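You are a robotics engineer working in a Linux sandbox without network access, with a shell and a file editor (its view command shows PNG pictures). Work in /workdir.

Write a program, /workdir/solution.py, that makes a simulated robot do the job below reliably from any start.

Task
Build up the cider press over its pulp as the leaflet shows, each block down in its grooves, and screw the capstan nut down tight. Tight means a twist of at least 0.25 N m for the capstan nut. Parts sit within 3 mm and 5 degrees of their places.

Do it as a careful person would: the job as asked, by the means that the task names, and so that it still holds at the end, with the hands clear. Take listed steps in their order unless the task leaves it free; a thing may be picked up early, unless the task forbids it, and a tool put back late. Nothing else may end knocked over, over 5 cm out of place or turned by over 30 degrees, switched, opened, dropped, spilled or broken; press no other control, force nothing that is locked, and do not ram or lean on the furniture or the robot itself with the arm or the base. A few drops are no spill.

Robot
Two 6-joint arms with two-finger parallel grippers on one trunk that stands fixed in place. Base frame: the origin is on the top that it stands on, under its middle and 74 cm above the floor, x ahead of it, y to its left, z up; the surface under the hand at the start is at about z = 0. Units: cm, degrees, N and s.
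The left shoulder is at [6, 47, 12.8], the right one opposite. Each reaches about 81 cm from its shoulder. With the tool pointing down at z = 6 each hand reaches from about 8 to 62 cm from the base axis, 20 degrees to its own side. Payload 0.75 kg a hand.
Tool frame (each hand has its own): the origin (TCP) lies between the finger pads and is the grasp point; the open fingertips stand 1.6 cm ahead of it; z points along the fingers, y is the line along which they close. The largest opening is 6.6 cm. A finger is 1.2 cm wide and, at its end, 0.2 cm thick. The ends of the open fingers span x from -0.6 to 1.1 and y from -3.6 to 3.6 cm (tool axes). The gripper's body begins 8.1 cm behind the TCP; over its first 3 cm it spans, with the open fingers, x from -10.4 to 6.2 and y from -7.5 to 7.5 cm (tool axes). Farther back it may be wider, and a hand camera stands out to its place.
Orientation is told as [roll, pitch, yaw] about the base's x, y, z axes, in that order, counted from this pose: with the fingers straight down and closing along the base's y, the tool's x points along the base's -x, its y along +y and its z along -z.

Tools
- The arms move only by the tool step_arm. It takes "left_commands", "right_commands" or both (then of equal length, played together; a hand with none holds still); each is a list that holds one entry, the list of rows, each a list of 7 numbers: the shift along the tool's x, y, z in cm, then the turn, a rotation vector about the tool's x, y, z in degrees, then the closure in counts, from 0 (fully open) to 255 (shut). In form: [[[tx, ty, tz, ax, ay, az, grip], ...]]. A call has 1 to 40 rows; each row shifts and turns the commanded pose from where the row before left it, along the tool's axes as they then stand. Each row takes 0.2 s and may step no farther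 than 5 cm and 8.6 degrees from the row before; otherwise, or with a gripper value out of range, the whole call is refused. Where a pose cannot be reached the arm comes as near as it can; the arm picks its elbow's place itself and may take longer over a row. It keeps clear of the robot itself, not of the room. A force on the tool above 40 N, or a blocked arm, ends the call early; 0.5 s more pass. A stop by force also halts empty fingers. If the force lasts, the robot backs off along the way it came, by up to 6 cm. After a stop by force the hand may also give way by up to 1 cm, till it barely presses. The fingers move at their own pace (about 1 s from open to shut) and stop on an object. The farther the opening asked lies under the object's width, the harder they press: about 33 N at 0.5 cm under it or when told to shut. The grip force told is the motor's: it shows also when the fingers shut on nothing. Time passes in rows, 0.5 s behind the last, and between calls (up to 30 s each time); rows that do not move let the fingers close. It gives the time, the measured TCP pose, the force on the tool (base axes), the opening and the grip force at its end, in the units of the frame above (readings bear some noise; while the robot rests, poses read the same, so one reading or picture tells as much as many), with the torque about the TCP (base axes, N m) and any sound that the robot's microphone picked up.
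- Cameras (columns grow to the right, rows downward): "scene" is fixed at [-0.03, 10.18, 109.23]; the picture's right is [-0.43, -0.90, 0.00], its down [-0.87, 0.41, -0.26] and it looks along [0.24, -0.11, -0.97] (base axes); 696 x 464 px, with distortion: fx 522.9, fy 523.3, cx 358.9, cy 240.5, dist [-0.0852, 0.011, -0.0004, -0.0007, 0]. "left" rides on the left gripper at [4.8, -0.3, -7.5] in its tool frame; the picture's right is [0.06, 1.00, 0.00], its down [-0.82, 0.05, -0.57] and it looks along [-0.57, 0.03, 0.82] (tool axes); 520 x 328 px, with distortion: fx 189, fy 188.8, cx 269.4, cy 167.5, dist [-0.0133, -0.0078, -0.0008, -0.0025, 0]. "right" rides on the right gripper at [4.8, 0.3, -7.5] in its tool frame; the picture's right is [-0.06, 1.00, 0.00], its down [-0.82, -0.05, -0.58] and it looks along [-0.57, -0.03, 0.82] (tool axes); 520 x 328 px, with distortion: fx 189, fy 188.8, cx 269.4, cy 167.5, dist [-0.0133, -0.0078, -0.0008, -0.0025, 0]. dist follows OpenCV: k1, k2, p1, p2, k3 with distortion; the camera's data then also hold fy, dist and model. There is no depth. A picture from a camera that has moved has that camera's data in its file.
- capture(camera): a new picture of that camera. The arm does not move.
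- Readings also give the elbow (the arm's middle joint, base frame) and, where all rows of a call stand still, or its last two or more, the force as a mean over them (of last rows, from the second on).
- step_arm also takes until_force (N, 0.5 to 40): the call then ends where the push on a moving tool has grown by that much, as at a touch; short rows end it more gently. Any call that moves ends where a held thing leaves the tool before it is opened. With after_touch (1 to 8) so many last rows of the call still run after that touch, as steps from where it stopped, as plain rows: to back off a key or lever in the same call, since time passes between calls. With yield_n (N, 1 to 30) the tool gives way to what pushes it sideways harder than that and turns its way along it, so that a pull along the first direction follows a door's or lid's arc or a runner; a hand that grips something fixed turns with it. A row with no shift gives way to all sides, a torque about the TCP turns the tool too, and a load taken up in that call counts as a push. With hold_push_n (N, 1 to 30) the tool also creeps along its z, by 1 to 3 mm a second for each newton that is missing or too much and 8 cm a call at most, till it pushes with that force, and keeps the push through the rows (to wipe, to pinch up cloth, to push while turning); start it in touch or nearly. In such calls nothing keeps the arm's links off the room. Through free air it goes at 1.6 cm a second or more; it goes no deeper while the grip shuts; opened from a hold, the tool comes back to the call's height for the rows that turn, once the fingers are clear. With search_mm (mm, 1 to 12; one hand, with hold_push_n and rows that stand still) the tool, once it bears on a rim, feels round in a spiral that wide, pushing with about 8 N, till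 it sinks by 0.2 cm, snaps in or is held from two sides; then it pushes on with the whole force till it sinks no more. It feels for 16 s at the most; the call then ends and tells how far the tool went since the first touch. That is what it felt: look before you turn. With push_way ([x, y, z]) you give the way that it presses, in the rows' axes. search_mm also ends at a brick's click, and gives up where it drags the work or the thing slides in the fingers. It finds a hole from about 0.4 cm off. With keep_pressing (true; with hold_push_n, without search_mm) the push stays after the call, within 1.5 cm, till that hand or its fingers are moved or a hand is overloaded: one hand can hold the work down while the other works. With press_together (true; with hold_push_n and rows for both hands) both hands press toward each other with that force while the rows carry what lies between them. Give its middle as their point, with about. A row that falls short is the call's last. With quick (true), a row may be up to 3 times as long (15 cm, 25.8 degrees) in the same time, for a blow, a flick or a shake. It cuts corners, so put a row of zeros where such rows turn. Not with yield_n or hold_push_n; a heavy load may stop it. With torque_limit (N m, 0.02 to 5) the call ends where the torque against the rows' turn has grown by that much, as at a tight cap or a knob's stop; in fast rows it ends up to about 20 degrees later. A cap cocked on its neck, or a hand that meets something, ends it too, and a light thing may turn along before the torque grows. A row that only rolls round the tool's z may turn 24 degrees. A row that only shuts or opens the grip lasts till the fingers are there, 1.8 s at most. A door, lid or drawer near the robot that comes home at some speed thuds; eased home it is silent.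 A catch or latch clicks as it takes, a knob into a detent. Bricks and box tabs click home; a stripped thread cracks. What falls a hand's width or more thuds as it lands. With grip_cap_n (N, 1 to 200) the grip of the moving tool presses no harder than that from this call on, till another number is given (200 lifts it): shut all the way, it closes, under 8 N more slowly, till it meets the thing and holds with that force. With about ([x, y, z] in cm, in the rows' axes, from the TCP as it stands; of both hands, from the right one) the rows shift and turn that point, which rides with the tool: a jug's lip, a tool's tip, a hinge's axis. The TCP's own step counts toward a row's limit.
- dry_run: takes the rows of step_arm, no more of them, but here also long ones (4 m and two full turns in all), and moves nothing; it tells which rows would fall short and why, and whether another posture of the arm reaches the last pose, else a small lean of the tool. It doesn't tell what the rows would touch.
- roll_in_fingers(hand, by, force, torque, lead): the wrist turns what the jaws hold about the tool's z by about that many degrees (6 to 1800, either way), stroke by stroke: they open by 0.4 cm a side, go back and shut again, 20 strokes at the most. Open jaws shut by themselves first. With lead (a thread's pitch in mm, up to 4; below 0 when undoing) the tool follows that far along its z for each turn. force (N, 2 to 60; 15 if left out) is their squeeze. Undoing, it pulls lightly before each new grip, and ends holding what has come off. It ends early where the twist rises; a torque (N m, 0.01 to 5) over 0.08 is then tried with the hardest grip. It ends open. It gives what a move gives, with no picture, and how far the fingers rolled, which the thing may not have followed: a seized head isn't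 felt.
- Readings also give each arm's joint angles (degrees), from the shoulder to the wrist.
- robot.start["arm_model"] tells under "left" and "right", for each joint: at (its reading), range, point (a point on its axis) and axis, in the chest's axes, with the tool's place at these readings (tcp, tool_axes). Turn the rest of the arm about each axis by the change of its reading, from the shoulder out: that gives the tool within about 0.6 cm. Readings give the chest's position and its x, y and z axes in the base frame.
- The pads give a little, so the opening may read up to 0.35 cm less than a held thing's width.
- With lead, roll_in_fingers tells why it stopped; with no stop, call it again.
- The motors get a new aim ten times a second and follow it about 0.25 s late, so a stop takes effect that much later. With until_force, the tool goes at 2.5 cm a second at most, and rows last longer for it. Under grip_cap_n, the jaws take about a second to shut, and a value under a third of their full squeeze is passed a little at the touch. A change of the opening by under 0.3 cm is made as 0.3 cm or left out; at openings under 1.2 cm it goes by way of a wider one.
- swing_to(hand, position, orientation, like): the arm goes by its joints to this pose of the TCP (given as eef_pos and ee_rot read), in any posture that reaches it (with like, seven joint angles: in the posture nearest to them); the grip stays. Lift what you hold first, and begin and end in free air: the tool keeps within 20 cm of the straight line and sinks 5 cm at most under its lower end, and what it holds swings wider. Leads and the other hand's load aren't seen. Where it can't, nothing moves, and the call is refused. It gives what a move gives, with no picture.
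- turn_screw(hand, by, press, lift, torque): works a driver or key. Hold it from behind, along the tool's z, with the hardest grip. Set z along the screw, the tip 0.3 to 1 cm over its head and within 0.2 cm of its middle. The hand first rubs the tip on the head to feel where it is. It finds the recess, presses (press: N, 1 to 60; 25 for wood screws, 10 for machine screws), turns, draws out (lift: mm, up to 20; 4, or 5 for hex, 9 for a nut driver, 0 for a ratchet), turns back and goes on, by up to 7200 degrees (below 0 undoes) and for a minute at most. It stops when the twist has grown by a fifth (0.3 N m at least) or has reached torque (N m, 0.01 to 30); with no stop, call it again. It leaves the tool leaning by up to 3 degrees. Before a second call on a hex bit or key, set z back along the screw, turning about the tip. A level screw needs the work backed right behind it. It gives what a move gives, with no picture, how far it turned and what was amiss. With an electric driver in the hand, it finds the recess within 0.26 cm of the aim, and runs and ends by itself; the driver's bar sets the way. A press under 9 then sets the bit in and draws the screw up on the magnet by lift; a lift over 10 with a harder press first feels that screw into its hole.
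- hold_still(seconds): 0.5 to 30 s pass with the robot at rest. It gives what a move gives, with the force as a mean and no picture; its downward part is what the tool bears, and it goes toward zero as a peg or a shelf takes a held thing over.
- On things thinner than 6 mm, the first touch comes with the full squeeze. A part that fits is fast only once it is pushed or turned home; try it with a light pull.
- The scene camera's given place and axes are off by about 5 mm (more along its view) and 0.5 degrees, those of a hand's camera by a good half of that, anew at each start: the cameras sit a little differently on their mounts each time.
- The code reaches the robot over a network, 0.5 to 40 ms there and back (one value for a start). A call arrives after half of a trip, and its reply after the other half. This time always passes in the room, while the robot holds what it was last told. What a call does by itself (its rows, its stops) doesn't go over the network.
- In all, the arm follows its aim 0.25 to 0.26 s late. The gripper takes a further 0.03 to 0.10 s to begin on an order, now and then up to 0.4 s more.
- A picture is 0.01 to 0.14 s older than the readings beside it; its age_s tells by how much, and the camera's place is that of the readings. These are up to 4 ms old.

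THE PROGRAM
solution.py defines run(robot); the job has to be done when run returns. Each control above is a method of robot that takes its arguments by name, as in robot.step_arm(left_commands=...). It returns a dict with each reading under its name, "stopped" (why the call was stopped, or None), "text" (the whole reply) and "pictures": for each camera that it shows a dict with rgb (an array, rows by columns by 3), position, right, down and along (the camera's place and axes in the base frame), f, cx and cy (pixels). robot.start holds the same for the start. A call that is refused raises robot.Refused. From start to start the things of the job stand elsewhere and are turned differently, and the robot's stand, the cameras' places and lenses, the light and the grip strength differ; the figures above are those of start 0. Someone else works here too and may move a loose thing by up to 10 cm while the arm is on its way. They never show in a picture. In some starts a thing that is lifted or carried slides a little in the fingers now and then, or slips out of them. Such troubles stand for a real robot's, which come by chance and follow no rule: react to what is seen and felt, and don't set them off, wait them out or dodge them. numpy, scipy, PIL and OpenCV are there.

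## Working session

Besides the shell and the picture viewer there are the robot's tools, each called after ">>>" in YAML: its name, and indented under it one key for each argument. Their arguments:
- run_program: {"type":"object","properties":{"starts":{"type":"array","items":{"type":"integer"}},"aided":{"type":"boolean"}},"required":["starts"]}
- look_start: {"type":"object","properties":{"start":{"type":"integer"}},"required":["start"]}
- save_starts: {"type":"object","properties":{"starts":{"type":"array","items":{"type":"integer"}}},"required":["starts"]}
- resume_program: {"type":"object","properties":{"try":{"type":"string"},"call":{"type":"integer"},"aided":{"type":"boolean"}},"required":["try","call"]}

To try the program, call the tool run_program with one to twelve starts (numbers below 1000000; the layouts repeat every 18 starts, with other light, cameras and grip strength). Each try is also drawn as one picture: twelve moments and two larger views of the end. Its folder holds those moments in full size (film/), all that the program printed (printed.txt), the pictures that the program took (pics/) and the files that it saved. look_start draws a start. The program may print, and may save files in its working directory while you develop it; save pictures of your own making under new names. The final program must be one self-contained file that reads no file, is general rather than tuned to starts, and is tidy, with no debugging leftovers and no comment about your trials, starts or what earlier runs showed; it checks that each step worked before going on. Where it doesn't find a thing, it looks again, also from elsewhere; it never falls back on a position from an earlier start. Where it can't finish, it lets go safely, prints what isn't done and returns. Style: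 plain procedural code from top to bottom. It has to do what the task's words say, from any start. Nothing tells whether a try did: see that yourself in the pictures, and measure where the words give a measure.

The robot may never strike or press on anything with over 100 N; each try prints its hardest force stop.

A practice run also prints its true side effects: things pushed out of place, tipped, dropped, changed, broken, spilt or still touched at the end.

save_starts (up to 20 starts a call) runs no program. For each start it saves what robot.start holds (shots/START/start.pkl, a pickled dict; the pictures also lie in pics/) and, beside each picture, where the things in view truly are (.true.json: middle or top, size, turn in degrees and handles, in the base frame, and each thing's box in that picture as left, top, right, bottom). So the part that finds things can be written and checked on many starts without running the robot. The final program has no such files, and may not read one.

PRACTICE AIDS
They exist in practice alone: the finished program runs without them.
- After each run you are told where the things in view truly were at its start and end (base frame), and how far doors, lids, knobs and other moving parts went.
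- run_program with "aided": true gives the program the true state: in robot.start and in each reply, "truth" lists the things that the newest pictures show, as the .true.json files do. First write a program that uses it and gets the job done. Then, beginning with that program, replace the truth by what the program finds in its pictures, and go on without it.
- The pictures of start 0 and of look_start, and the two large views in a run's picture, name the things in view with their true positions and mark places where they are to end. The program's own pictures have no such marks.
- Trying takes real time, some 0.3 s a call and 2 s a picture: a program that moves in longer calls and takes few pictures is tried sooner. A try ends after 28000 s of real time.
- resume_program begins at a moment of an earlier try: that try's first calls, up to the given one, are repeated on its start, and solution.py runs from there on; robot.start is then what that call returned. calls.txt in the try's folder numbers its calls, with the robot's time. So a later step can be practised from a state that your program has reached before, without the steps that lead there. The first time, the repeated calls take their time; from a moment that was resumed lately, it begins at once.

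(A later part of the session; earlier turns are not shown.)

```bash
cd /workdir/dev; cat see.py parts.py rl.py c15.py
```

```text
from parts import *

# ---------------------------------------------------------------- finding things in a picture

# a part's lightness, warmth and greenness beside the board's, and how much they vary
HUES = {'half plate': ((0.05, 0.62, 0.01), (0.35, 0.16, 0.05)), 'long block': ((-0.35, 0.9, 0.0), (0.4, 0.18, 0.05)),
        'dark block': ((-1.25, 0.85, -0.09), (0.65, 0.25, 0.06)), 'thrust bar': ((-0.85, 1.35, -0.6), (0.6, 0.4, 0.22)),
        'collar': ((-0.7, 1.3, 0.24), (0.55, 0.4, 0.1)), 'nut': ((-1.55, 0.05, -0.06), (0.65, 0.2, 0.07)),
        'leaflet': ((0.45, 0.13, -0.04), (0.25, 0.12, 0.06))}
BLOCKS = ('long block', 'dark block')
SYMMETRY = {'half plate': 360, 'collar': 1, 'nut': 90}
FOUND = 0.28                # the least score of a part that counts as found


def hues(view):
    """Each pixel's lightness, warmth and greenness, on a log scale."""
    if 'hues' not in view:
        r, g, b = np.log(cv2.GaussianBlur(view['rgb'], (0, 0), 0.8) + 8).transpose(2, 0, 1)
        view['hues'] = np.dstack([(r + g + b) / 3, r - b, g - (r + b) / 2])
    return view['hues']


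def likeness(values, kind, tint):
    usual, spread = HUES[kind]
    return np.float32(1 / (1 + np.sum(((values - tint - usual) / spread) ** 2, axis=-1) / 6) ** 2)


def in_sight(view, points, screens=()):
    """The pixels of points in the base frame, and which of them are in the picture and behind no screen."""
    seen = apply(inv(view['pose']), points)
    pixels = project(view, seen)
    clear = in_picture(view, pixels) & (seen[..., 2] > 3)
    for shape, S, margin in screens:
        clear[clear] = ~hidden_by(shape, inv(S)[:3, 3], apply(inv(S), seen[clear]), margin)
    return pixels, clear


def board_tint(view, board, otherwise=None):
    """The board's hue in a picture, by which the light and the camera's colour cast are told."""
    beside_press = [(x, y, 0) for x in range(-13, 14) for y in range(-38, 39) if np.hypot(x, y) > 11]
    pixels, clear = in_sight(view, apply(board, beside_press))
    values = read_at(hues(view), pixels[None])[0]
    values = values[clear & (values[:, 0] > 4.1) & (values[:, 1] < 0.35)]
    return np.median(values, axis=0) if len(values) > 100 else otherwise


def find_panel(view, alike, frame, half, xs, ys, turns):
    """The pose on the table at which a rectangle, in a frame that rides with it, stands out most in a map."""
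    ring = np.array([(a, b) for a in np.linspace(-1, 1, 9) for b in np.linspace(-1, 1, 9) if 1 in (abs(a), abs(b))])
    marks = apply(frame, np.c_[np.vstack([ring * (np.array(half) - 1.3), ring * (np.array(half) + 1.3)]), np.zeros(64)])
    places, choices = np.array([(x, y, 0) for x in xs for y in ys]), []
    for turn in turns:
        pixels, clear = in_sight(view, apply(spin(z=turn), marks) + places[:, None])
        score = np.where(clear, read_at(alike, pixels), 0.5) @ np.repeat([1, -1], 32)
        choices.append((score.max(), pose(places[score.argmax()], (0, 0, turn))))
    return max(choices, key=first)[1]


def find_stand(view):
    """The poses of the board, the press and the leaflet in the scene's picture, or None where one does not show."""
    light, warm = hues(view)[..., 0], hues(view)[..., 1]
    board = find_panel(view, (1 - warm) * (light > 4), shift(z=BOARD_TOP), (15, 40), np.arange(18, 56, 1.5),
                       np.arange(-30, 30, 1.5), range(-45, 46, 3)) @ shift(z=BOARD_TOP)
    flat = locate(view, SHAPES['board'], inv(view['pose']) @ board, stiffness([1.5, 1.5, 0.7, 0.5, 0.5, 2]), [], 2.5)
    tub = locate(view, SHAPES['press'], flat[0] @ shift(z=RIM), stiffness([3, 3, 0.2, 0.5, 0.5, 0.3]), [], 8)
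    sightings = [(0, 1, flat[0], flat[3]), (0, 2, tub[0], tub[3]), (1, 2, shift(z=RIM), stiffness([3, 3] + [0.01] * 4))]
    standing = (9, 9, 0.01, 0.01, 0.01, 9)
    view['pose'], board, press = reconcile([view['pose'], board, board @ shift(z=RIM)],
                                           [[0.6] * 6, standing, standing], sightings)
    tint = board_tint(view, board)
    if tint is None or min(flat[1], tub[1]) < 0.4:
        return None
    leaflet = find_panel(view, likeness(hues(view), 'leaflet', tint), SHEET, (14.9, 21),
                         range(35, 75), range(-40, 40), range(-32, 33, 4))
    sheet = locate(view, SHAPES['leaflet'], inv(view['pose']) @ leaflet, stiffness([1, 1, 0.1, 0.2, 0.2, 2]), [], 1.5)
    return (board, press, view['pose'] @ sheet[0]) if sheet[1] > 0.25 else None


def ground_at(board, points, margin=0.0):
    return BOARD_TOP * (np.abs(apply(inv(board), points)[..., :2]) + margin < (15, 40)).all(axis=-1)


def stood(kind, turn):
    """A part turned so, with its middle over the origin and its foot on the ground."""
    R = pose(turn=six(turn)[3:]) @ shift(*-SHAPES[kind]['middle'])
    return shift(z=-apply(R, SHAPES[kind]['corners'])[:, 2].min()) @ R


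def lying(kind, roll):
    """A part on the ground, rolled so far about its length."""
    return stood(kind, spin(x=roll))


def from_above(view, centre, half, height, cell, screens):
    """A picture redrawn on a level plane: the plane's points, their hues and edge maps, and which of them show."""
    xs, ys = (c + np.arange(-h, h, cell) for c, h in zip(centre, half[:2]))
    points = np.dstack([*np.meshgrid(xs, ys), np.full((len(ys), len(xs)), height)])
    pixels = in_sight(view, points)[0]
    clear = cv2.resize(np.float32(in_sight(view, points[1::4, 1::4], screens)[1]), (len(xs), len(ys))) > 0.6
    maps = edge_maps({'tone': read_at(view['tone'], pixels)})
    maps[:, PAD:-PAD, PAD:-PAD][:, ~clear] = 0.15
    return {'points': points, 'cell': cell, 'hues': read_at(hues(view), pixels), 'maps': maps, 'clear': clear}


def top_of(kind, roll):
    """The height of the main face that a lying part turns upward."""
    return PLATE_TOP if kind == 'half plate' else apply(lying(kind, roll), SHAPES[kind]['corners'])[:, 2].max()


def match_top(plane, kind, roll, tint):
    """For each point of a plane: how well the outline and hue of a part's top match there, and at which heading."""
    shape, size = SHAPES[kind], plane['clear'].shape
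    alike = np.pad(np.where(plane['clear'], likeness(plane['hues'], kind, tint), np.float32(0.25)), PAD)
    T, best, turns = lying(kind, roll), np.zeros(size), np.zeros(size)
    level = np.abs(apply(T, shape['points'])[:, 2] - top_of(kind, roll) + 0.2) < 0.45
    level &= np.abs(shape['along'] @ T[2, :3]) < 0.1
    outline = np.random.default_rng(0).permutation(np.flatnonzero(level))[:80]
    for turn in np.arange(0, 360 if roll else SYMMETRY.get(kind, 180), 6):
        T = spin(z=turn) @ lying(kind, roll)
        maps = maps_for(plane['maps'], np.cross(shape['along'][outline] @ T[:3, :3].T, UP))
        score = slide(maps, apply(T, shape['points'][outline]) / plane['cell'], *size)
        score *= np.sqrt(slide([alike] * 40, apply(T, shape['core']) / plane['cell'], *size))
        turns[score > best], best = turn, np.maximum(score, best)
    return best, turns


def rolled_over(kind, T):
    """A part's pose, and its pose the other way up unless that makes no difference."""
    centre = shift(*SHAPES[kind]['middle'])
    return [T] + [T @ centre @ spin(x=180) @ inv(centre)] * (kind not in ('thrust bar', 'collar'))


def examine(view, kind, guesses, tint, screens):
    """The loose part that best explains the picture near one of the guesses, level or tilted, with a score."""
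    shape, choices = SHAPES[kind], []
    most = np.minimum(np.degrees(2 / (shape['high'] - shape['low'])[1::-1]), 20)
    for T in (T for guess in guesses for T in rolled_over(kind, guess)):
        local = inv(pose(apply(T, shape['middle']), (0, 0, heading(T[:3, 0])))) @ T
        tilts = [STILL] + [inv(local) @ spin(*most * way) @ local for way in arc(1, step=90 if kind != 'nut' else 45)[:-1]]
        found = locate(view, shape, inv(view['pose']) @ T, stiffness((0.8, 0.8, 0.5, *0.6 * most, 5), local), screens, 0.8, tilts)
        odds, share = support(view, shape, found[0], screens)
        choices.append((odds - 1.5 * (T[2, 2] < -0.5), view['pose'] @ found[0], share))
    _, T, share = max(choices, key=first)
    pixels, clear = in_sight(view, apply(T, shape['core']), screens)
    alike = np.where(clear, likeness(read_at(hues(view), pixels[None])[0], kind, tint), 0.1)
    return {'kind': kind, 'pose': T, 'placed': False, 'score': share * np.sqrt(alike.mean())}


def find_parts(view, kinds, board, centre, half, tint, screens):
    """The loose parts of some kinds that a picture may show on a patch of the table, or of the press's top."""
    eye, found, floor = view['pose'][:3, 3], [], (centre[2] - 2.3) * (centre[2] > RIM)
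    cell = np.clip(1.5 * np.linalg.norm(eye - centre) / view['f'][0], 0.16, 0.25)
    planes = [from_above(view, centre, half, floor + height, cell, screens) for height in (2.3, 3.4)]
    around = np.ones((int(6 / cell) | 1,) * 2)
    for kind in kinds:
        matches = []
        for roll in (0, 90)[:1 + (kind in BLOCKS + ('thrust bar',))]:
            top = top_of(kind, roll)
            grounds = floor + ground_at(board, planes[0]['points']) + 0.6 * (top < 1.5)
            high = grounds + top > floor + 2.85
            (score, turns), (score2, turns2) = (match_top(plane, kind, roll, tint) for plane in planes)
            points = np.where(high[..., None], planes[1]['points'], planes[0]['points'])
            feet = eye + (points - eye) * ((grounds + top - eye[2]) / (points[..., 2] - eye[2]))[..., None] - top * UP
            matches.append((np.where(high, score2, score), np.where(high, turns2, turns), feet, roll))
        best = np.max([match[0] for match in matches], axis=0)
        tops = np.argwhere((best == cv2.dilate(best, around)) & (best > 0.2) & planes[0]['clear'])
        for y, x in sorted(tops, key=lambda top: -best[tuple(top)])[:2 * COUNT[kind] + 1]:
            near = np.linalg.norm(planes[0]['points'] - planes[0]['points'][y, x], axis=2) < 3
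            spots = [np.unravel_index(np.argmax(score * near), near.shape) for score, *_ in matches]
            guesses = [pose(feet[at], (0, 0, turns[at])) @ lying(kind, roll)
                       for at, (_, turns, feet, roll) in zip(spots, matches)]
            found.append(examine(view, kind, guesses, tint, screens))
    return found


def find_upended(view, kind, board, centre, half, tint, screens):
    """Like find_parts, for a block that stands on its end or the nut on two of its wings, at patches of their hue."""
    shape, found = SHAPES[kind], []
    R = stood(kind, spin(x=90) @ spin(z=45) if kind == 'nut' else spin(y=90))
    turns = [inv(R) @ spin(z=a) @ R for a in range(0, 360, 15)]
    plane = from_above(view, centre, half, BOARD_TOP + apply(R, shape['middle'])[2], 0.25, screens)
    alike = cv2.GaussianBlur(likeness(plane['hues'], kind, tint) * plane['clear'], (0, 0), 4)
    tops = np.argwhere((alike == cv2.dilate(alike, np.ones((25, 25)))) & (alike > 0.2))
    for y, x in sorted(tops, key=lambda top: -alike[tuple(top)])[:4]:
        T = shift(*plane['points'][y, x, :2], ground_at(board, plane['points'][y, x])) @ R
        T = locate(view, shape, inv(view['pose']) @ T, stiffness((3, 3, 0.3, 2, 2, 90), R), screens, 4, turns)[0]
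        found.append(examine(view, kind, [view['pose'] @ T], tint, screens))
    return found
from geo import *

# ---------------------------------------------------------------- the parts of the kit

BOARD_TOP = 1.1
STAND = 1.0                 # the height of the stands under the bar and the collar
RIM = 13.7                  # the staves' tops over the board; the press's frame lies there, on the spindle
PULP, SPINDLE_TOP, SPINDLE = -1.2, 7.9, 0.68
PLATE_FLOOR, PLATE_TOP, KNOB_X, KNOB_TOP = 1.3, 1.8, 5.6, 3.5
GROOVE = 3.3                # from the spindle to the middle of a block
LONG_FLOOR, DARK_FLOOR = 2.0, 2.1   # the floors of the blocks' notches
SHEET = shift(z=0.2) @ spin(y=-62) @ shift(x=14.85)     # the middle of the leaflet, seen from the middle of its foot


def plate_strip(x0, y0, y1, radius=7.05):
    """The outline of a half plate beyond x0, between y0 and y1."""
    y0, y1 = np.clip([y0, y1], -np.sqrt(radius ** 2 - x0 ** 2), np.sqrt(radius ** 2 - x0 ** 2))
    return np.vstack([arc(radius, *np.degrees(np.arcsin([y0 / radius, y1 / radius])), 4), [[x0, y0], [x0, y1]]])


def notched_block(half, floor, teeth):
    return [box(-half, half, -1, 1, 0, floor)] + [box(a, b, -1, 1, floor, 2.6) for a, b in teeth]


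SHAPES = {
    'half plate': make_shape([prism(plate_strip(0.25, -8, 8), 0, PLATE_FLOOR), disc(0.7, PLATE_TOP, KNOB_TOP, KNOB_X)]
                             + [prism(plate_strip(*strip), PLATE_FLOOR, PLATE_TOP)
                                for strip in ((0.25, -8, -4.4), (0.95, -2.2, 2.2), (0.25, 4.4, 8))],
                             bore=(0.92, [PLATE_FLOOR]), spacing=0.25),
    'long block': make_shape(notched_block(5.2, LONG_FLOOR, [(-5.2, -4.4), (-2.2, 2.2), (4.4, 5.2)])),
    'dark block': make_shape(notched_block(4.8, DARK_FLOOR, [(-4.8, -1.5), (1.5, 4.8)])),
    'thrust bar': make_shape([box(-4.6, 4.6, -1.4, 1.4, 0, 1.2)], bore=(0.77, [0, 1.2])),
    'collar': make_shape([disc(1.73, 0, 0.6, step=7.5)], bore=(0.745, [0, 0.6])),
    'nut': make_shape([disc(1.55, 0, 2.4), box(-2.9, 2.9, -0.47, 0.47, 0.65, 2.39),
                       box(-0.47, 0.47, -2.9, 2.9, 0.65, 2.39)], bore=(0.75, [0, 2.4]), spacing=0.15),
    'press': make_shape([apply(spin(z=15 * k), box(7.28, 8.02, -0.84, 0.84, -8, 0)) for k in range(24)]
                        + [np.vstack([disc(SPINDLE, PULP, SPINDLE_TOP - 0.3), disc(0.45, PULP, SPINDLE_TOP)]),
                           box(-0.15, 0.15, 5.87, 7.28, PULP, 0), box(-0.15, 0.15, -7.28, -5.87, PULP, 0),
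                           disc(8.22, -2.42, -1.2, step=6), disc(9.8, -11, -9.9, step=6), disc(7.33, -8, PULP, step=7.5)],
                        spacing=0.3, unseen=1),
    'board': make_shape([box(-15, 15, -40, 40, -BOARD_TOP, 0)], spacing=0.7),
    'leaflet': make_shape([apply(SHEET, solid) for solid in (
        box(-14.85, 14.85, -21, 21, -0.6, 0), box(-14, -5.1, -20.2, 0, 0, 0.1),
        box(3.8, 12.7, -20.2, 20.2, 0, 0.1), disc(3.05, 0, 0.1) - (9.7, 10.1, 0))], spacing=0.6),
}
PRESS_HULL = make_shape([disc(8.3, -11, 0), disc(10, -RIM, -9.8), box(-12.5, -9, -1.5, 1.5, -RIM, -9.8),
                         disc(SPINDLE, 0, SPINDLE_TOP, step=30)], unseen=4)
LEAFLET = make_shape([np.vstack([box(-0.4, 19.3, -21, 21, 0, 0.1), box(13.5, 19.3, -21, 21, 26.4, 26.5)])], unseen=1)
MAST = make_shape([disc(5.5, 0, 5, step=45), np.vstack([disc(3, 5, 6, step=45), disc(3, 59, 60, -16, 45)])], unseen=2)
TRUNK = make_shape([disc(4, 0, 70, step=45)], unseen=1)     # the room that the arms are kept out of
ARM_BASE = make_shape([disc(10.5, 0, 2.5, step=45), disc(6.5, 2.5, 10, step=45)], unseen=2)
STANDS = {'thrust bar': make_shape([box(x - 0.5, x + 0.5, -1.8, 1.8, 0, STAND) for x in (-3.1, 3.1)], unseen=2),
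          'collar': make_shape([disc(1.05, 0, STAND, step=45), disc(0.5, STAND, 1.4, step=45)], unseen=2)}
COUNT = {'half plate': 2, 'long block': 2, 'dark block': 2, 'thrust bar': 1, 'collar': 1, 'nut': 1}
LEVEL = {'half plate': -1.12}       # the height of each part's underside in the press, in the leaflet's order
LEVEL['long block'] = LEVEL['half plate'] + PLATE_FLOOR
LEVEL['dark block'] = LEVEL['long block'] + LONG_FLOOR
LEVEL['thrust bar'] = LEVEL['dark block'] + DARK_FLOOR
LEVEL['collar'] = LEVEL['thrust bar'] + 1.2
LEVEL['nut'] = LEVEL['collar'] + 0.6
from data import *
from job import *
import act,job as jobmod,os
def wrap(a,period=360.0): return (a+period/2)%period-period/2
src=open('/workdir/dev/harness.py').read(); exec(src[:src.index('def bare')])
def rough_pose(t):
    k,W=rough(t); return k,(W[0] if W else None)
def load(run):
    d=sorted(glob.glob(f'/workdir/runs/{run}'.replace(':','_start')))[-1]; L=[]
    with open(d+'/log.pkl','rb') as f:
        try:
            while True: L.append(pickle.load(f))
        except Exception: pass
    files=sorted([p for p in glob.glob(d+'/pics/*.png') if not os.path.basename(p).startswith('000')],key=lambda p:int(os.path.basename(p).split('_')[0]))
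    caps=[e for e in L if e['call']=='capture']
    for e,p in zip(caps[::-1],files[::-1]) if len(files)>len(caps) else zip(caps,files): e['file']=p
    L[0]['dir']=d
    return L
def reply_of(e):
    r=dict(e['reply']); c=e['args']['camera']; assert e['file'].endswith(c+'.png')
    r['pictures']={c:dict(r['pictures'][c],rgb=cv2.imread(e['file'])[:,:,::-1].copy())}; return r
getjob=restore
def getview(e,job):
    cam=e['args']['camera']; v=make_view(reply_of(e)['pictures'][cam]); arm=None; v['camera']=cam
    if cam!='scene':
        arm=job['arms'][HANDS.index(cam)]; arm['mount']=inv(arm['read'])@v['read']@arm.get('skew',np.eye(4)); v['pose']=tool(arm)@arm['mount']
    else: v['pose']=job.get('overhead',v['read'])
    return v,arm
def draw(job,v,s=2,box_=None,gamma=0.8,press=True):
    h,w=v['rgb'].shape[:2]; b=box_ or (0,0,w,h); im=None
    im=overlay(v,SHAPES['press'],inv(v['pose'])@(job['press']['pose'] if press else shift(z=900)),screens_in(job,v,job['press']),s=s,box_=b,gamma=gamma,col=(0,255,255))
    for t in job['things']: im=overlay(v,SHAPES[t['kind']],inv(v['pose'])@t['pose'],screens_in(job,v,t),s=s,box_=b,im=im,col=(0,255,0))
    return im
def after(L,n):
    """the job as it stood after the pictures up to n were worked in"""
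    return getjob(next(e for e in L[n+1:] if e['call'] not in('capture','dry_run'))['job'])
def show(L,ns,s=1.5,box_=None,cols=2,marks=True,gamma=.8):
    ims=[]
    for n in ns:
        j=after(L,n); v,_=getview(L[n],j); h,w=v['rgb'].shape[:2]
        im=draw(j,v,s,box_,gamma) if marks else crop(v['rgb'].astype(np.uint8),*(box_ or (0,0,w,h)),s,gamma)
        cv2.putText(im,str(n),(4,18),0,0.6,(255,255,0),2); ims.append(im)
    montage(ims,cols)
def calls(L,a=0,b=9999):
    for e in L[1:]:
        if a<=e['n']<=b and e['call']!='dry_run':
            r=e['reply']; x=''
            for t in e['said']: print('   ',t)
            if e['call']=='step_arm':
                h=[k for k in e['args'] if 'commands' in k][0].split('_')[0]
                x=f"{h[0]}{len(e['args'][h+'_commands'][0])} p{r[h+'_eef_pos']} F{np.round(r[h+'_contact_force']).astype(int)} op{r[h+'_opening']} {r['stopped'] or ''}"
            elif e['call']=='capture': x=e['args']['camera']
            print(e['n'],r.get('t',''),'/'.join([f for f in e['stack'] if f not in('next_step','bring','play','drive','call','<listcomp>')][:3]),x)
def story(L):
    """one line for each step"""
    out,last='',None
    for e in L[1:]:
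        st=[f for f in e['stack'] if f not in('next_step','bring','<listcomp>')]; top=st[0] if st else ''
        for t in e['said']: out+=('\n'+t+'\n' if len(t)>20 else ' '+t)
        if top!=last:
            if top=='approach' : out+='\n'
            j=e['job']; extra=''
            if top in('insert','set_down') and j: extra=''.join('(%s %s)'%(a['name'][0].upper(),j['things'][a['load']]['kind']) for a in j['arms'] if a['load'] is not None)
            if top not in('let_go','check_place'): out+=' %s%s@%d'%(top[:8],extra,e['n'])
            last=top
    print(out.replace('\n\n','\n'))
class Replay:
    def __init__(s,entries): s.e=list(entries)
    def capture(s,camera):
        e=s.e.pop(0); assert e['args']['camera']==camera; return reply_of(e)
if __name__=='__main__':
    for r in sys.argv[1:]:
        for d in sorted(glob.glob(f'/workdir/runs/{r}*'.replace(':','_start'))): print('==',os.path.basename(d)); story(load(os.path.basename(d)))
def truth(L,n,kind):
    return [(t['centre'],t.get('yaw'),t.get('tilt')) for t in tlist(L[n]['reply'].get('truth')) if rough(t)[0]==kind]
def track(L,a,b,kind):
    for e in L[a:b+1]:
        if e['call']=='capture' and L[e['n']+1]['call']!='capture':
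            j=after(L,e['n']); print(e['n'],e['stack'][-4:-1],'true',truth(L,e['n'],kind) or truth(L,e['n']-1,kind),'est',[(middle(t).round(1).tolist(),round(heading(t['pose'][:3,0])),round(angle(t['pose'][:3,2],UP)),round(float(t['score']),2)) for t in j['things'] if t['kind']==kind and not t['placed']])
from rl import *
def key(run,a,b):
    L=load(run)
    for e in L[a:b+1]:
        r=e['reply']; j=getjob(L[e['n']+1]['job']); nut=placed(j,'nut')[0]
        for t in e['said']: print('   ',t[:80])
        if e['call']!='step_arm': continue
        h=[k for k in e['args'] if 'commands' in k][0].split('_')[0]; arm=j['arms'][HANDS.index(h)]; K=tool(arm)@KEY
        ts=tlist(r.get('truth')); p=[t for t in ts if t['name']=='basket press']; n=[t for t in ts if 'nut' in t['name']]
        print(e['n'],e['stack'][3] if e['stack'][2]=='set_key' else e['stack'][2],h[0],len(e['args'][h+'_commands'][0]),'key',(K[:3,3]-nut['pose'][:3,3]).round(2),'lean%d'%angle(-K[:3,2],UP),'rel%d'%wrap(heading(K[:3,1])-heading(nut['pose'][:3,0])-45,90),'q5 %d'%arm['q'][5],'op',r[h+'_opening'],'gf',r[h+'_grasp_force'],'tw%.2f'%arm['twist'],'P',p and (p[0]['centre'][:2],p[0]['yaw'],p[0].get('tilt')),'N',n and (n[0]['centre'][2],n[0]['yaw']),(r['stopped'] or '')[25:60])
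if __name__=='__main__': key(sys.argv[1],int(sys.argv[2]),int(sys.argv[3]))
```

```bash
cd /workdir/dev; export OPENBLAS_NUM_THREADS=1; python3 rl.py 032:260 032:248 032:235 | cut -c1-900; cat ../runs/032_start260/printed.txt | head -20
```

```text
== 032_start260
 find_pre@1 take_pos@4
 approach@8 take@10 lift@14 regard_l@15 insert(L half plate)@16 0.08/0.09 look@33 -> 0.07/-0.00
 approach@35 take@55 lift@60 regard_l@61 insert(L half plate)@62 0.11/0.05 look@85 -> 0.12/-0.00
 approach@87 take@89 lift@93 regard_l@94 insert(R long block)@95 0.07/0.05 look@114 -> 0.12/0.03
 approach@116 take@118 lift@122 regard_l@123 insert(R long block)@124 0.07/0.11 look@143 -> 0.07/-0.03
 approach@145 take@214 lift@218 regard_l@219 insert(R dark block)@220 0.07/0.03 look@235 -> 0.08/0.02
 approach@237 take@239 lift@243 regard_l@244 insert(R dark block)@245 0.06/0.00 look@261 -> 0.07/-0.01
 approach@263 take@318 lift@322 regard_l@323 insert(L thrust bar)@324 0.14/-0.00 0.06/0.14 look@345 -> 0.01/0.08
 approach@347 take@349 lift@353 regard_l@354 insert(R collar)@355 0.14/-0.19 look@374 -> 0.03/0.02
 approach@376 take@436 lift@440 regard_l@441 insert(R nut)@442 0.03/-0.16 look@462 -> 0.01/1.12 screw_do@464
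!! Trying again, since the fingers do not go between the nut's wings.
 inspect@566 -> 0.02/0.13 screw_do@572
!! Trying again, since the left hand is held back.
 inspect@592 -> 0.01/0.15 screw_do@598
!! Trying again, since the left hand is held back.
 inspect@609 -> 0.04/0.14 screw_do@615
!! Trying again, since the left hand is held back.
 inspect@629 -> 0.02/0.12 screw_do@635
!! Trying again, since the left hand is held back.
 inspect@648 -> 0.02/0.15 screw_do@654
!! Trying again, since the left hand is held back.
 inspect@673 -> 0.12/0.12 screw_do@679
!! Trying again, since the left hand is held back.
 inspect@692 -> 0.06/0.13 screw_do@698
!! Trying again, since the left hand is held back.
 inspect@709 -> 0.14/0.10 screw_do@715
!! Trying again, since the left hand is held back.
 leave@727
!! Not done: the nut is not tight.
 @729
== 032_start248
 find_pre@1 take_pos@4
 approach@8 take@10 lift@14 regard_l@15 insert(L half plate)@16 0.09/0.00 look@31 -> 0.07/-0.01
 approach@33 take@35 lift@39 regard_l@40 insert(L half plate)@41 0.03/0.37 0.06/0.04 look@66 -> 0.08/0.00
 approach@68 take@70 lift@75 regard_l@76 make_way@77 pass_ove@79 insert(L long block)@92 0.17/0.53 0.03/0.04 look@121 -> 0.07/-0.01
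 approach@123 take@125 lift@131 regard_l@132 insert(R long block)@133 0.10/0.02 0.08/0.08 look@156 -> 0.10/-0.02
 approach@158 take@160 lift@164 regard_l@165 insert(R dark block)@166 0.05/0.06 look@184 -> 0.05/-0.00
 approach@186 take@188 lift@193 regard_l@194 insert(R dark block)@195 0.02/0.07 look@209 -> 0.00/0.02
 approach@211 take@258 lift@264 regard_l@265 insert(L thrust bar)@266 0.14/-0.11 0.03/0.02 look@287 -> 0.06/0.10
 approach@289 take@291 lift@295 regard_l@296 insert(R collar)@297 0.09/0.16 look@313 -> 0.06/0.05
 approach@315 take@343
!! Trying again, since the nut is not where it was.
 inspect@345 -> 0.06/0.00
 approach@349 take@353 lift@358 regard_l@359 insert(R nut)@360 0.06/-0.15 look@375 -> 0.02/1.14 screw_do@377
!! Trying again, since the left hand is held back.
 free_han@445 inspect@446 -> 0.06/0.40 screw_do@452
!! Trying again, since the left hand is held back.
 inspect@482 -> 0.02/0.25 screw_do@488
!! Trying again, since the left hand is held back.
 inspect@516 -> 0.05/0.27 screw_do@522
!! Trying again, since the left hand is held back.
 inspect@534 -> 0.02/0.27 screw_do@540
!! Trying again, since the left hand is held back.
 inspect@556 -> 0.05/0.26 screw_do@562 0.01/-0.01 leave@600
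!! The press is built up and the nut is tight (0.69 N m).
 @602
== 032_start235
 find_pre@1 take_pos@4
 approach@8 take@10 lift@14 regard_l@15 insert(L half plate)@16
!! Trying again, since the half plate slipped out of the left hand.
 free_han@17 inspect@18
 approach@24 take@26 lift@30 regard_l@31 insert(L half plate)@32 0.03/0.09 look@56 -> 0.03/-0.05
 approach@58
!! Trying again, since no half plate is to be seen.
 inspect@87 -> 0.02/-0.02
 approach@93
!! Trying again, since no half plate is to be seen.
 inspect@119 -> 0.03/-0.03
 approach@125
!! Trying again, since no half plate is to be seen.
 inspect@153 -> 0.04/-0.04
 approach@159
!! Trying again, since no half plate is to be seen.
 inspect@186 -> 0.06/0.01
 approach@192
!! Trying again, since no half plate is to be seen.
 inspect@218 -> 0.05/-0.01
 approach@224
!! Trying again, since no half plate is to be seen.
 inspect@251 -> 0.06/0.00
 approach@257
!! Trying again, since no half plate is to be seen.
 inspect@283 -> 0.02/-0.02
 approach@289
!! Trying again, since no half plate is to be seen.
 inspect@315 -> 0.06/-0.02
 approach@321
Traceback (most recent call last):
  File "solution.py", line 2040, in run
    try: _run(SPY)
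         ~~~~^^^^^
  File "solution.py", line 1972, in run
    next_step(job)
    ~~~~~~~~~^^^^^
  File "solution.py", line 1942, in next_step
    bring(job)
    ~~~~~^^^^^
  File "solution.py", line 1886, in bring
    arm, thing, grasp = approach(job)
                        ~~~~~~~~^^^^^
  File "solution.py", line 1809, in approach
    thing = next_part(job)
  File "solution.py", line 1801, in next_part
    seek(job, wanted(job)[0])
    ~~~~^^^^^^^^^^^^^^^^^^^^^
  File "solution.py", line 1732, in seek
    look_over(job, spots[bare][best])
    ~~~~~~~~~^^^^^^^^^^^^^^^^^^^^^^^^
  File "solution.py", line 1716, in look_over
    look_about(job, arm, spot, 17)
    ~~~~~~~~~~^^^^^^^^^^^^^^^^^^^^
  File "solution.py", line 1687, in look_about
    view, things = look(job, arm), [job['board'], job['press']]
                   ~~~~^^^^^^^^^^
  File "solution.py", line 1184, in look
    view = make_view(job['robot'].capture(camera=arm['name'])['pictures'][arm['name']])
                     ~~~~~~~~~~~~~~~~~~~~^^^^^^^^^^^^^^^^^^^^
  File "solution.py", line 2018, in call
    if time.process_time()>CPU_CAP and name=='capture': raise RuntimeError('cpu cap')
                                                        ^^^^^^^^^^^^^^^^^^^^^^^^^^^^^
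RuntimeError: cpu cap
 @337
565 the fingers do not go between the nut's wings.
591 the left hand is held back.
608 the left hand is held back.
628 the left hand is held back.
647 the left hand is held back.
672 the left hand is held back.
691 the left hand is held back.
708 the left hand is held back.
726 the left hand is held back.
728 Not done: the nut is not tight.
calls 729 cpu 418
```

```bash
cd /workdir/dev; cat plan.py kin.py
```

```text
from kin import *
from see import *

# ---------------------------------------------------------------- room for the arm

PINCH = shift(0.35, 0, 1.0)     # the middle of the pads, in the tool's frame
FINGER = np.vstack([box(-0.2, 0.95, 0, 0.3, 1.55, 1.6), box(-2.9, 2.9, 0.4, 2.9, -7, -5)])
PALM = [box(-2.4, 2.4, -7.6, 7.6, -10.5, -6.7), box(2.4, 6.3, -2.5, 2.5, -11, -6.8),
        box(-12.7, -2.4, -2.5, 2.5, -13.7, -8.2), box(-3.5, 3.5, -3.5, 3.5, -23, -10.5)]
FOREARM = make_shape([box(-4, 4, -4, 4, -33, 3)], unseen=1)
MEETING_SPACE = (17, -24, 9), (42, 24, 24)      # where both hands reach
SHOULDER_ROOM = 16                              # nearer to its own shoulder, the robot may hold a gripper off
JOINT_LOW = np.array([-170, -85, 20, -115, 14, -170])
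JOINT_HIGH = np.array([170, 76, 158, 115, 122, 170])


def skin(solids, spacing):
    """Points all over the surface of convex solids."""
    points = []
    for corners in solids:
        points += list(corners)
        for a, b, c in corners[ConvexHull(corners).simplices]:
            n = int(np.ceil(np.linalg.norm([b - a, c - a, c - b], axis=1).max() / spacing))
            points += [a + (b - a) * i / n + (c - a) * j / n for i in range(n + 1) for j in range(n + 1 - i)]
    points = np.array(points)
    return points[np.unique(np.round(points / spacing), axis=0, return_index=True)[1]]


FINGER_SKIN = np.vstack([FINGER, skin([FINGER], 0.7)])
PALM_SKIN = np.vstack(PALM + [skin(PALM, 1.5)])


def finger_pair(points, opening):
    return [(points + (0, opening / 2, 0)) * (1, side, 1) for side in (1, -1)]


def gripper_shape(opening, palm=True):
    solids = finger_pair(FINGER, opening) + PALM * palm
    return make_shape(solids, unseen=len(solids))


def gripper_skin(opening):
    """Points on the gripper, and the room that each should have beyond the fingertips' room."""
    points = np.vstack(finger_pair(FINGER_SKIN, opening) + [PALM_SKIN])
    return points, np.clip(0.1 * (1.6 - points[:, 2]), 0, 0.9)


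def distances(points, obstacles):
    """How far each point lies from the nearest obstacle (shape, pose), at the least."""
    return np.min([depth_in(shape, apply(inv(T), points)) for shape, T in obstacles], axis=0)


def room(points, spare, obstacles, most=2.5):
    """How far the points, each with room to spare, stay from the table and the obstacles."""
    least = min(most, (points[:, 2] - spare).min())
    for shape, T in obstacles:
        local = (points - T[:3, 3]) @ T[:3, :3]
        near = np.maximum(shape['low'] - local, local - shape['high']).max(axis=1) - spare < least
        if near.any():
            least = min(least, (depth_in(shape, local[near]) - spare[near]).min())
    return least


def true_tool(arm, q):
    """Where the tool truly is at these readings: the joints are off by their offsets, the tool by a drift too."""
    T = tool_at(arm, q + arm['offsets'])
    return shift(*T[:3, 3]) @ arm['drift'] @ shift(*-T[:3, 3]) @ T


def joints(arm, X):
    """The readings at which the tool truly is at X."""
    at = X[:3, 3] - arm['drift'][:3, 3]
    return joints_for(arm, shift(*at) @ inv(arm['drift']) @ shift(*-at) @ X) - arm['offsets']


def leeway(q):
    """Degrees to the nearest end of a joint's range."""
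    return np.minimum(q - JOINT_LOW, JOINT_HIGH - q).min()


def arm_room(arm, q, body, obstacles):
    """The room of the forearm and of the points that ride with the tool."""
    forearm = apply(forearm_frame(arm, q + arm['offsets']), np.outer(np.linspace(-30, 0, 9), UP))
    points = np.vstack([apply(true_tool(arm, q), body[0]), forearm])
    return room(points, np.r_[body[1], np.full(9, 4.5)], obstacles)


def arm_solids(arm, q, opening):
    return [(gripper_shape(opening), true_tool(arm, q)), (FOREARM, forearm_frame(arm, q + arm['offsets']))]


def joint_line(arm, corners, pace=3.0, turn=7.0):
    """Joint angles along straight lines through the corners (the first left out), a row apart."""
    path = []
    for a, b in zip(corners, corners[1:]):
        marks = [tool_at(arm, a + (b - a) * s) for s in np.linspace(0, 1, 5)]
        most = max(max(np.array(gap(A, B)) / (pace, turn)) for A, B in zip(marks, marks[1:]))
        count = max(1, int(np.ceil(4 * most)))
        path += [a + (b - a) * k / count for k in range(1, count + 1)]
    return path


def find_way(arm, start, goal, body, obstacles, rng):
    """The corners of a short way through free air between two postures, or None.

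    Postures are drawn at random round the straight way, and the shortest chain of them is tried link by link;
    in later rounds short links are preferred.
    """
    ends = [(tool_at(arm, q), min(arm_room(arm, q, body, obstacles), 1.0) - 0.15) for q in (start, goal)]

    def free(q):
        needed = min(2.0, *(least + 0.15 * gap(tool_at(arm, q), end)[0] for end, least in ends))
        return arm_room(arm, q, body, obstacles) >= needed
    for count, power in ((0, 1), (80, 1), (300, 2), (900, 2)):
        bulges = rng.normal([0, -14, 0, 0, 0, 0], [14, 10, 14, 10, 14, 14], (count, 6)) * rng.uniform(0.1, 1.4, (count, 1))
        drawn = start + (goal - start) * rng.uniform(-0.3, 1.3, (count, 1)).clip(0, 1) + bulges
        nodes = np.array([start, goal] + [q for q in drawn if leeway(q) > 0 and free(q)])
        lengths = (np.linalg.norm((nodes[:, None] - nodes) * [1, 1, 0.8, 0.3, 0.5, 0.2], axis=2) + 3 * power) ** power
        tried = set()
        for _ in range(min(1 + count, 250)):
            onward, way = dijkstra(lengths, indices=1, return_predecessors=True)[1], [0]
            while onward[way[-1]] >= 0:
                way.append(onward[way[-1]])
            for a, b in sorted(set(zip(way, way[1:])) - tried):
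                tried.add((a, b))
                if not all(map(free, rng.permutation(joint_line(arm, nodes[[a, b]], 1.5, 7.0)))):
                    lengths[a, b] = lengths[b, a] = 0
                    break
            else:
                if way[-1] == 1:
                    return list(nodes[way])
                break
    return None


# ---------------------------------------------------------------- grasps


def grasp_sites(kind):
    """Frames on a part between two faces that the pads can take: (frame with y across them, width, cost)."""
    if kind == 'half plate':
        sites = [(pose((KNOB_X, 0, 2.85), (0, 0, a)), 1.4, 0.0) for a in range(0, 180, 15)]
        sites += [(pose((2.75, 3.76 * side, 0.6), (0, 0, 21 * side - 90)), 5.7, 5.0) for side in (1, -1)]
    elif kind == 'collar':
        sites = [(pose((0, 0, z), (0, 0, a)), 3.35, 3 * (z - 0.2)) for a in range(0, 180, 30) for z in (0.2, 0.45)]
    elif kind == 'nut':
        sites = [(pose((0, 0, z), (0, 0, a)), 5.8, 1.5 * abs(z - 1.65)) for a in (0, 90) for z in (1.2, 1.6, 2.0)]
        sites += [(spin(z=a) @ pose((2.35, 0, 1.52), (90, 0, 0)), 1.75, 3.0) for a in range(0, 360, 90)]
    elif kind == 'thrust bar':
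        sites = [(shift(x, 0, z), 2.8, z - 0.6 + 0.04 * x * x) for x in (-0.8, 0, 0.8) for z in (0.6, 1.05)]
        sites += [(pose((x, 0, 0.6), (90, 0, 0)), 1.2, 3.0) for x in (-3.3, 3.3)]
    else:
        sites = [(shift(x, 0, z), 2.0, 0.5 * (z - 1.4)) for x in (-3.3, -2.2, -1.1, 0, 1.1, 2.2, 3.3) for z in (1.4, 1.8)]
        for x in (-4.7, -1.3, 0, 1.3, 4.7) if kind == 'long block' else (-3.8, -2.4, 2.4, 3.8):
            sites.append((shift(x, 0, 2.25), 2.0, 1.0))
            sites += [(pose((x, y, 1.3), (90, 0, 0)), 2.6, 2 * abs(y)) for y in (-0.8, -0.3, 0, 0.3, 0.8)]
        sites = [(F, width, cost + 0.04 * F[0, 3] ** 2) for F, width, cost in sites]
    return [(F @ spin(z=a), width, cost) for F, width, cost in sites for a in (0, 180)]


def grasps(kind, T, graze, skews):
    """The ways to take a part that lies at T: the tool's pose in the part's frame, before and after the fingers shut.

    The fingers may graze the part's neighbours by so much, and may come askew and roll the part as they shut.
    """
    for F, width, cost in grasp_sites(kind):
        for lean, skew in ((lean, skew) for lean in np.arange(-180, 180, 7.5) for skew in skews):
            G, held = (F @ spin(x=a) @ spin(y=lean) @ TOOL_DOWN @ inv(PINCH) for a in (skew, 0))
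            upward = (T @ G)[2, :3]
            if upward[2] < -0.6 and abs(upward[1]) < 0.55 and apply(inv(G), SHAPES[kind]['corners'])[:, 2].min() > -5.8:
                for opening, extra in {min(6.6, width + 1.3): 1.5, min(6.6, width + 2.6): 0.0}.items():
                    yield {'site': F, 'tool': G, 'held': held, 'width': width, 'opening': opening, 'graze': graze,
                           'cost': cost + extra + 0.1 * abs(skew) + 3 * (1 + upward[2])}


def backed_off(X, by):
    """A tool pose drawn back, half along the fingers and half upward, but never sideways against a finger."""
    return X @ shift(*by * unit(X[2, :3] * (1, 0, 1) - UP))


def poses_cost(arm, poses, opening, obstacles, graze=0.0):
    """How tight some tool poses are for the joints and for the gripper; infinite where one is out of the question."""
    postures = []
    for X in poses:
        postures.append(joints(arm, X))
        if leeway(postures[-1]) < 0 or np.abs(postures[-1] - postures[0]).max() > 70:
            return np.inf
    body, least = gripper_skin(opening), 1.2
    for q in postures[::-1]:
        least = min(least, arm_room(arm, q, body, obstacles) + graze)
        if least < 0.12:
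            return np.inf
    return 0.5 / least + 3 * max(0, 1 - min(map(leeway, postures)) / 18) ** 2


def held_off(arm, X, margin):
    """Whether the robot, to keep clear of its own body, would stop the tool short of X or within a margin beyond it."""
    if np.linalg.norm(apply(X, PALM_SKIN) - arm['shoulder'], axis=1).min() > SHOULDER_ROOM:
        return False
    beyond = shift(*margin * (unit((arm['shoulder'] - X[:3, 3]) * (1, 1, 0)) - 0.6 * UP)) @ X
    marks = [arm['aim']] + [tool_at(arm, q) for q in np.linspace(arm['q'], joints(arm, beyond), 9)[1:]]
    reply = arm['robot'].dry_run(**{arm['name'] + '_commands': [rows_between(marks, arm['grip'])]})
    return 'no clear posture' in reply['text']


def taking_cost(arm, T, grasp, obstacles):
    X = T @ grasp['tool']
    cost = poses_cost(arm, [backed_off(X, 7), backed_off(X, 2.5), X], grasp['opening'], obstacles, grasp['graze'])
    return np.inf if cost < np.inf and held_off(arm, X, 0.9 - grasp['graze']) else cost


def best_goal(arm, G, width, goals, obstacles):
    """The cost and the easiest of some goals for a part in whose frame the tool is at G.

    A goal lists poses of the part, from the one over its place down to its place.
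    """
    best = (np.inf, None)
    for goal in goals:
        X = goal[-1] @ G
        if X[2, 2] < -0.55 and best[0] > 0.45:
            cost = poses_cost(arm, [P @ G for P in goal[:-1]] + [backed_off(X, 3), X], min(6.6, width + 1.3), obstacles)
            best = (cost, goal) if cost < best[0] else best
    return best


def best_move(arms, T, choices, goals, obstacles):
    """The best hand and grasp to bring a part from T to one of the goals, or None."""
    best, least = None, np.inf
    for grasp in sorted(choices, key=lambda grasp: grasp['cost']):
        for arm in arms:
            cost = grasp['cost'] + 0.15 * max(0, -T[1, 3] * np.sign(arm['shoulder'][1]))
            if cost + 1.0 < least and any((goal[-1] @ grasp['held'])[2, 2] < -0.55 for goal in goals):
                cost += taking_cost(arm, T, grasp, obstacles)
                if cost + 0.55 < least:
                    cost += best_goal(arm, grasp['held'], grasp['width'], goals, obstacles)[0]
                    if cost < least:
                        best, least = (arm, grasp), cost
    return best


def meeting_pose(arms, tools, obstacles, rng):
    """An easy pose for a part in whose frame two hands are at the tools' poses, found by trying at random, or None."""
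    body, best, most = gripper_skin(6.6), None, -np.inf
    for attempt in range(700):
        if attempt < 250:
            M = shift(*rng.uniform(*MEETING_SPACE))
            ways = np.array([unit((M[:3, 3] - arm['shoulder']) * (1, 1, 0)) - 0.7 * UP for arm in arms])
            U, _, V = np.linalg.svd(ways.T @ [G[:3, 2] for G in tools] + rng.normal(0, 0.35, (3, 3)))
            M[:3, :3] = U * (1, 1, np.linalg.det(U @ V)) @ V
        else:
            M = best @ pose(*rng.normal(0, [[3], [12]], (2, 3)) * rng.uniform())
            M[:3, 3] = np.clip(M[:3, 3], *MEETING_SPACE)
        ease = room(M[None, :3, 3], np.array([6.0]), obstacles)
        for arm, X in ((arm, backed_off(M @ G, by)) for by in (0, 7) for arm, G in zip(arms, tools)):
            if ease - 0.02 * M[2, 3] > most:
                q = joints(arm, X)
                ease = min(ease, leeway(q) / 8)
                ease = min(ease, arm_room(arm, q, body, obstacles)) if ease - 0.02 * M[2, 3] > most else ease
        if ease - 0.02 * M[2, 3] > most:
            best, most = M, ease - 0.02 * M[2, 3]
    return best if most > 0.6 else None


def best_meeting(arms, kind, G, width, goals, obstacles, rng):
    """How the second hand can take a part from the first, whose tool is at G, to bring it to one of the goals.

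    Gives its grasp and the part's pose at their meeting, or None.
    """
    giver, choices, able = gripper_shape(width + 1), [], []
    for grasp in grasps(kind, goals[0][-1], 0.0, [0]):
        points, spare = gripper_skin(grasp['opening'])
        least = (depth_in(giver, apply(inv(G) @ grasp['tool'], points)) - 2 * spare).min()
        if least > 0.7:
            choices.append((grasp['cost'] + 3 / min(least, 2.5) + rng.uniform(0, 0.2), grasp))
    for cost, grasp in sorted(choices, key=first):
        if cost + 0.55 < min(map(first, able), default=np.inf):
            able.append((cost + best_goal(arms[1], grasp['held'], grasp['width'], goals, obstacles)[0], grasp))
    for cost, grasp in sorted(able, key=first)[:3]:
        M = meeting_pose(arms, [G, grasp['tool']], obstacles, rng) if cost < np.inf else None
        if M is not None:
            return grasp, M
    return None


def best_passing(arms, thing, choices, goals, obstacles, rng):
    """A hand and a grasp, well out toward one end, from which the other hand can take a part on, or None."""
    T, tried = thing['pose'], 0
    for grasp in sorted(choices, key=lambda grasp: grasp['cost'] - 0.5 * min(8, abs(apply(grasp['held'], -8 * UP)[0]))):
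        for pair in sorted((arms, arms[::-1]), key=lambda pair: -pair[0]['shoulder'][1] * T[1, 3]):
            if tried < 6 and taking_cost(pair[0], T, grasp, obstacles) < 2.5 + 2 * grasp['graze']:
                if best_meeting(pair, thing['kind'], grasp['held'], grasp['width'], goals, obstacles, rng):
                    return pair[0], grasp
                tried += 1
    return None
from geo import *

# ---------------------------------------------------------------- the arms' kinematics

HANDS = ('left', 'right')
TOOL_DOWN = np.diag([-1.0, 1.0, -1.0, 1.0])


def read_tool(reply, hand):
    T = np.eye(4)
    T[:3, :3] = Rotation.from_euler('xyz', reply[hand + '_ee_rot'], degrees=True).as_matrix()
    T = T @ TOOL_DOWN
    T[:3, 3] = reply[hand + '_eef_pos']
    return T


def read_links(start, hand):
    """The shoulder's place and the lengths of upper arm, forearm and hand."""
    model = start['arm_model'][hand]
    shoulder, elbow, wrist = (np.array(model['point'][i]) for i in (1, 3, 5))
    chest = np.array(start['chest position']) + shoulder @ np.array(start['chest axes'])
    return {'shoulder': chest, 'upper': np.linalg.norm(elbow - shoulder), 'fore': np.linalg.norm(wrist - elbow),
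            'hand': np.linalg.norm(model['tcp'] - wrist)}


def forearm_frame(arm, q):
    """At the wrist, with z along the forearm and y along the elbow's axis."""
    turned = pose(arm['shoulder'], (0, 0, q[0]))
    return turned @ spin(y=q[1]) @ shift(z=arm['upper']) @ spin(y=q[2]) @ shift(z=arm['fore'])


def tool_at(arm, q):
    return forearm_frame(arm, q) @ spin(z=q[3]) @ spin(y=q[4]) @ spin(z=q[5]) @ shift(z=arm['hand'])


def joints_for(arm, T):
    """Waist, shoulder, elbow, forearm roll, wrist bend and tool roll for a tool pose, the elbow up."""
    d = T[:3, 3] - arm['hand'] * T[:3, 2] - arm['shoulder']
    a, b, span = arm['upper'], arm['fore'], np.linalg.norm(d)
    bend = np.arccos(np.clip((span ** 2 - a * a - b * b) / (2 * a * b), -1, 1))
    rise = np.arctan2(np.hypot(d[0], d[1]), d[2]) - np.arctan2(b * np.sin(bend), a + b * np.cos(bend))
    q = np.r_[heading(d), np.degrees([rise, bend]), 0, 0, 0]
    R = forearm_frame(arm, q)[:3, :3].T @ T[:3, :3]
    q[3:] = np.degrees([np.arctan2(R[1, 2], R[0, 2]), np.arccos(np.clip(R[2, 2], -1, 1)), np.arctan2(R[2, 1], -R[2, 0])])
    return q


def rows_between(poses, grip):
    steps = [six(inv(A) @ B) for A, B in zip(poses, poses[1:])]
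    return [[*map(float, step), int(grip)] for step in steps]


def straight(A, B, pace=3.0, turn=7.0):
    """Poses from A (left out) to B along a straight line."""
    d = six(inv(A) @ B)
    count = int(max(1, np.ceil(np.linalg.norm(d[:3]) / pace), np.ceil(np.linalg.norm(d[3:]) / turn)))
    return [A @ pose(d[:3] * k / count, d[3:] * k / count) for k in range(1, count + 1)]
```

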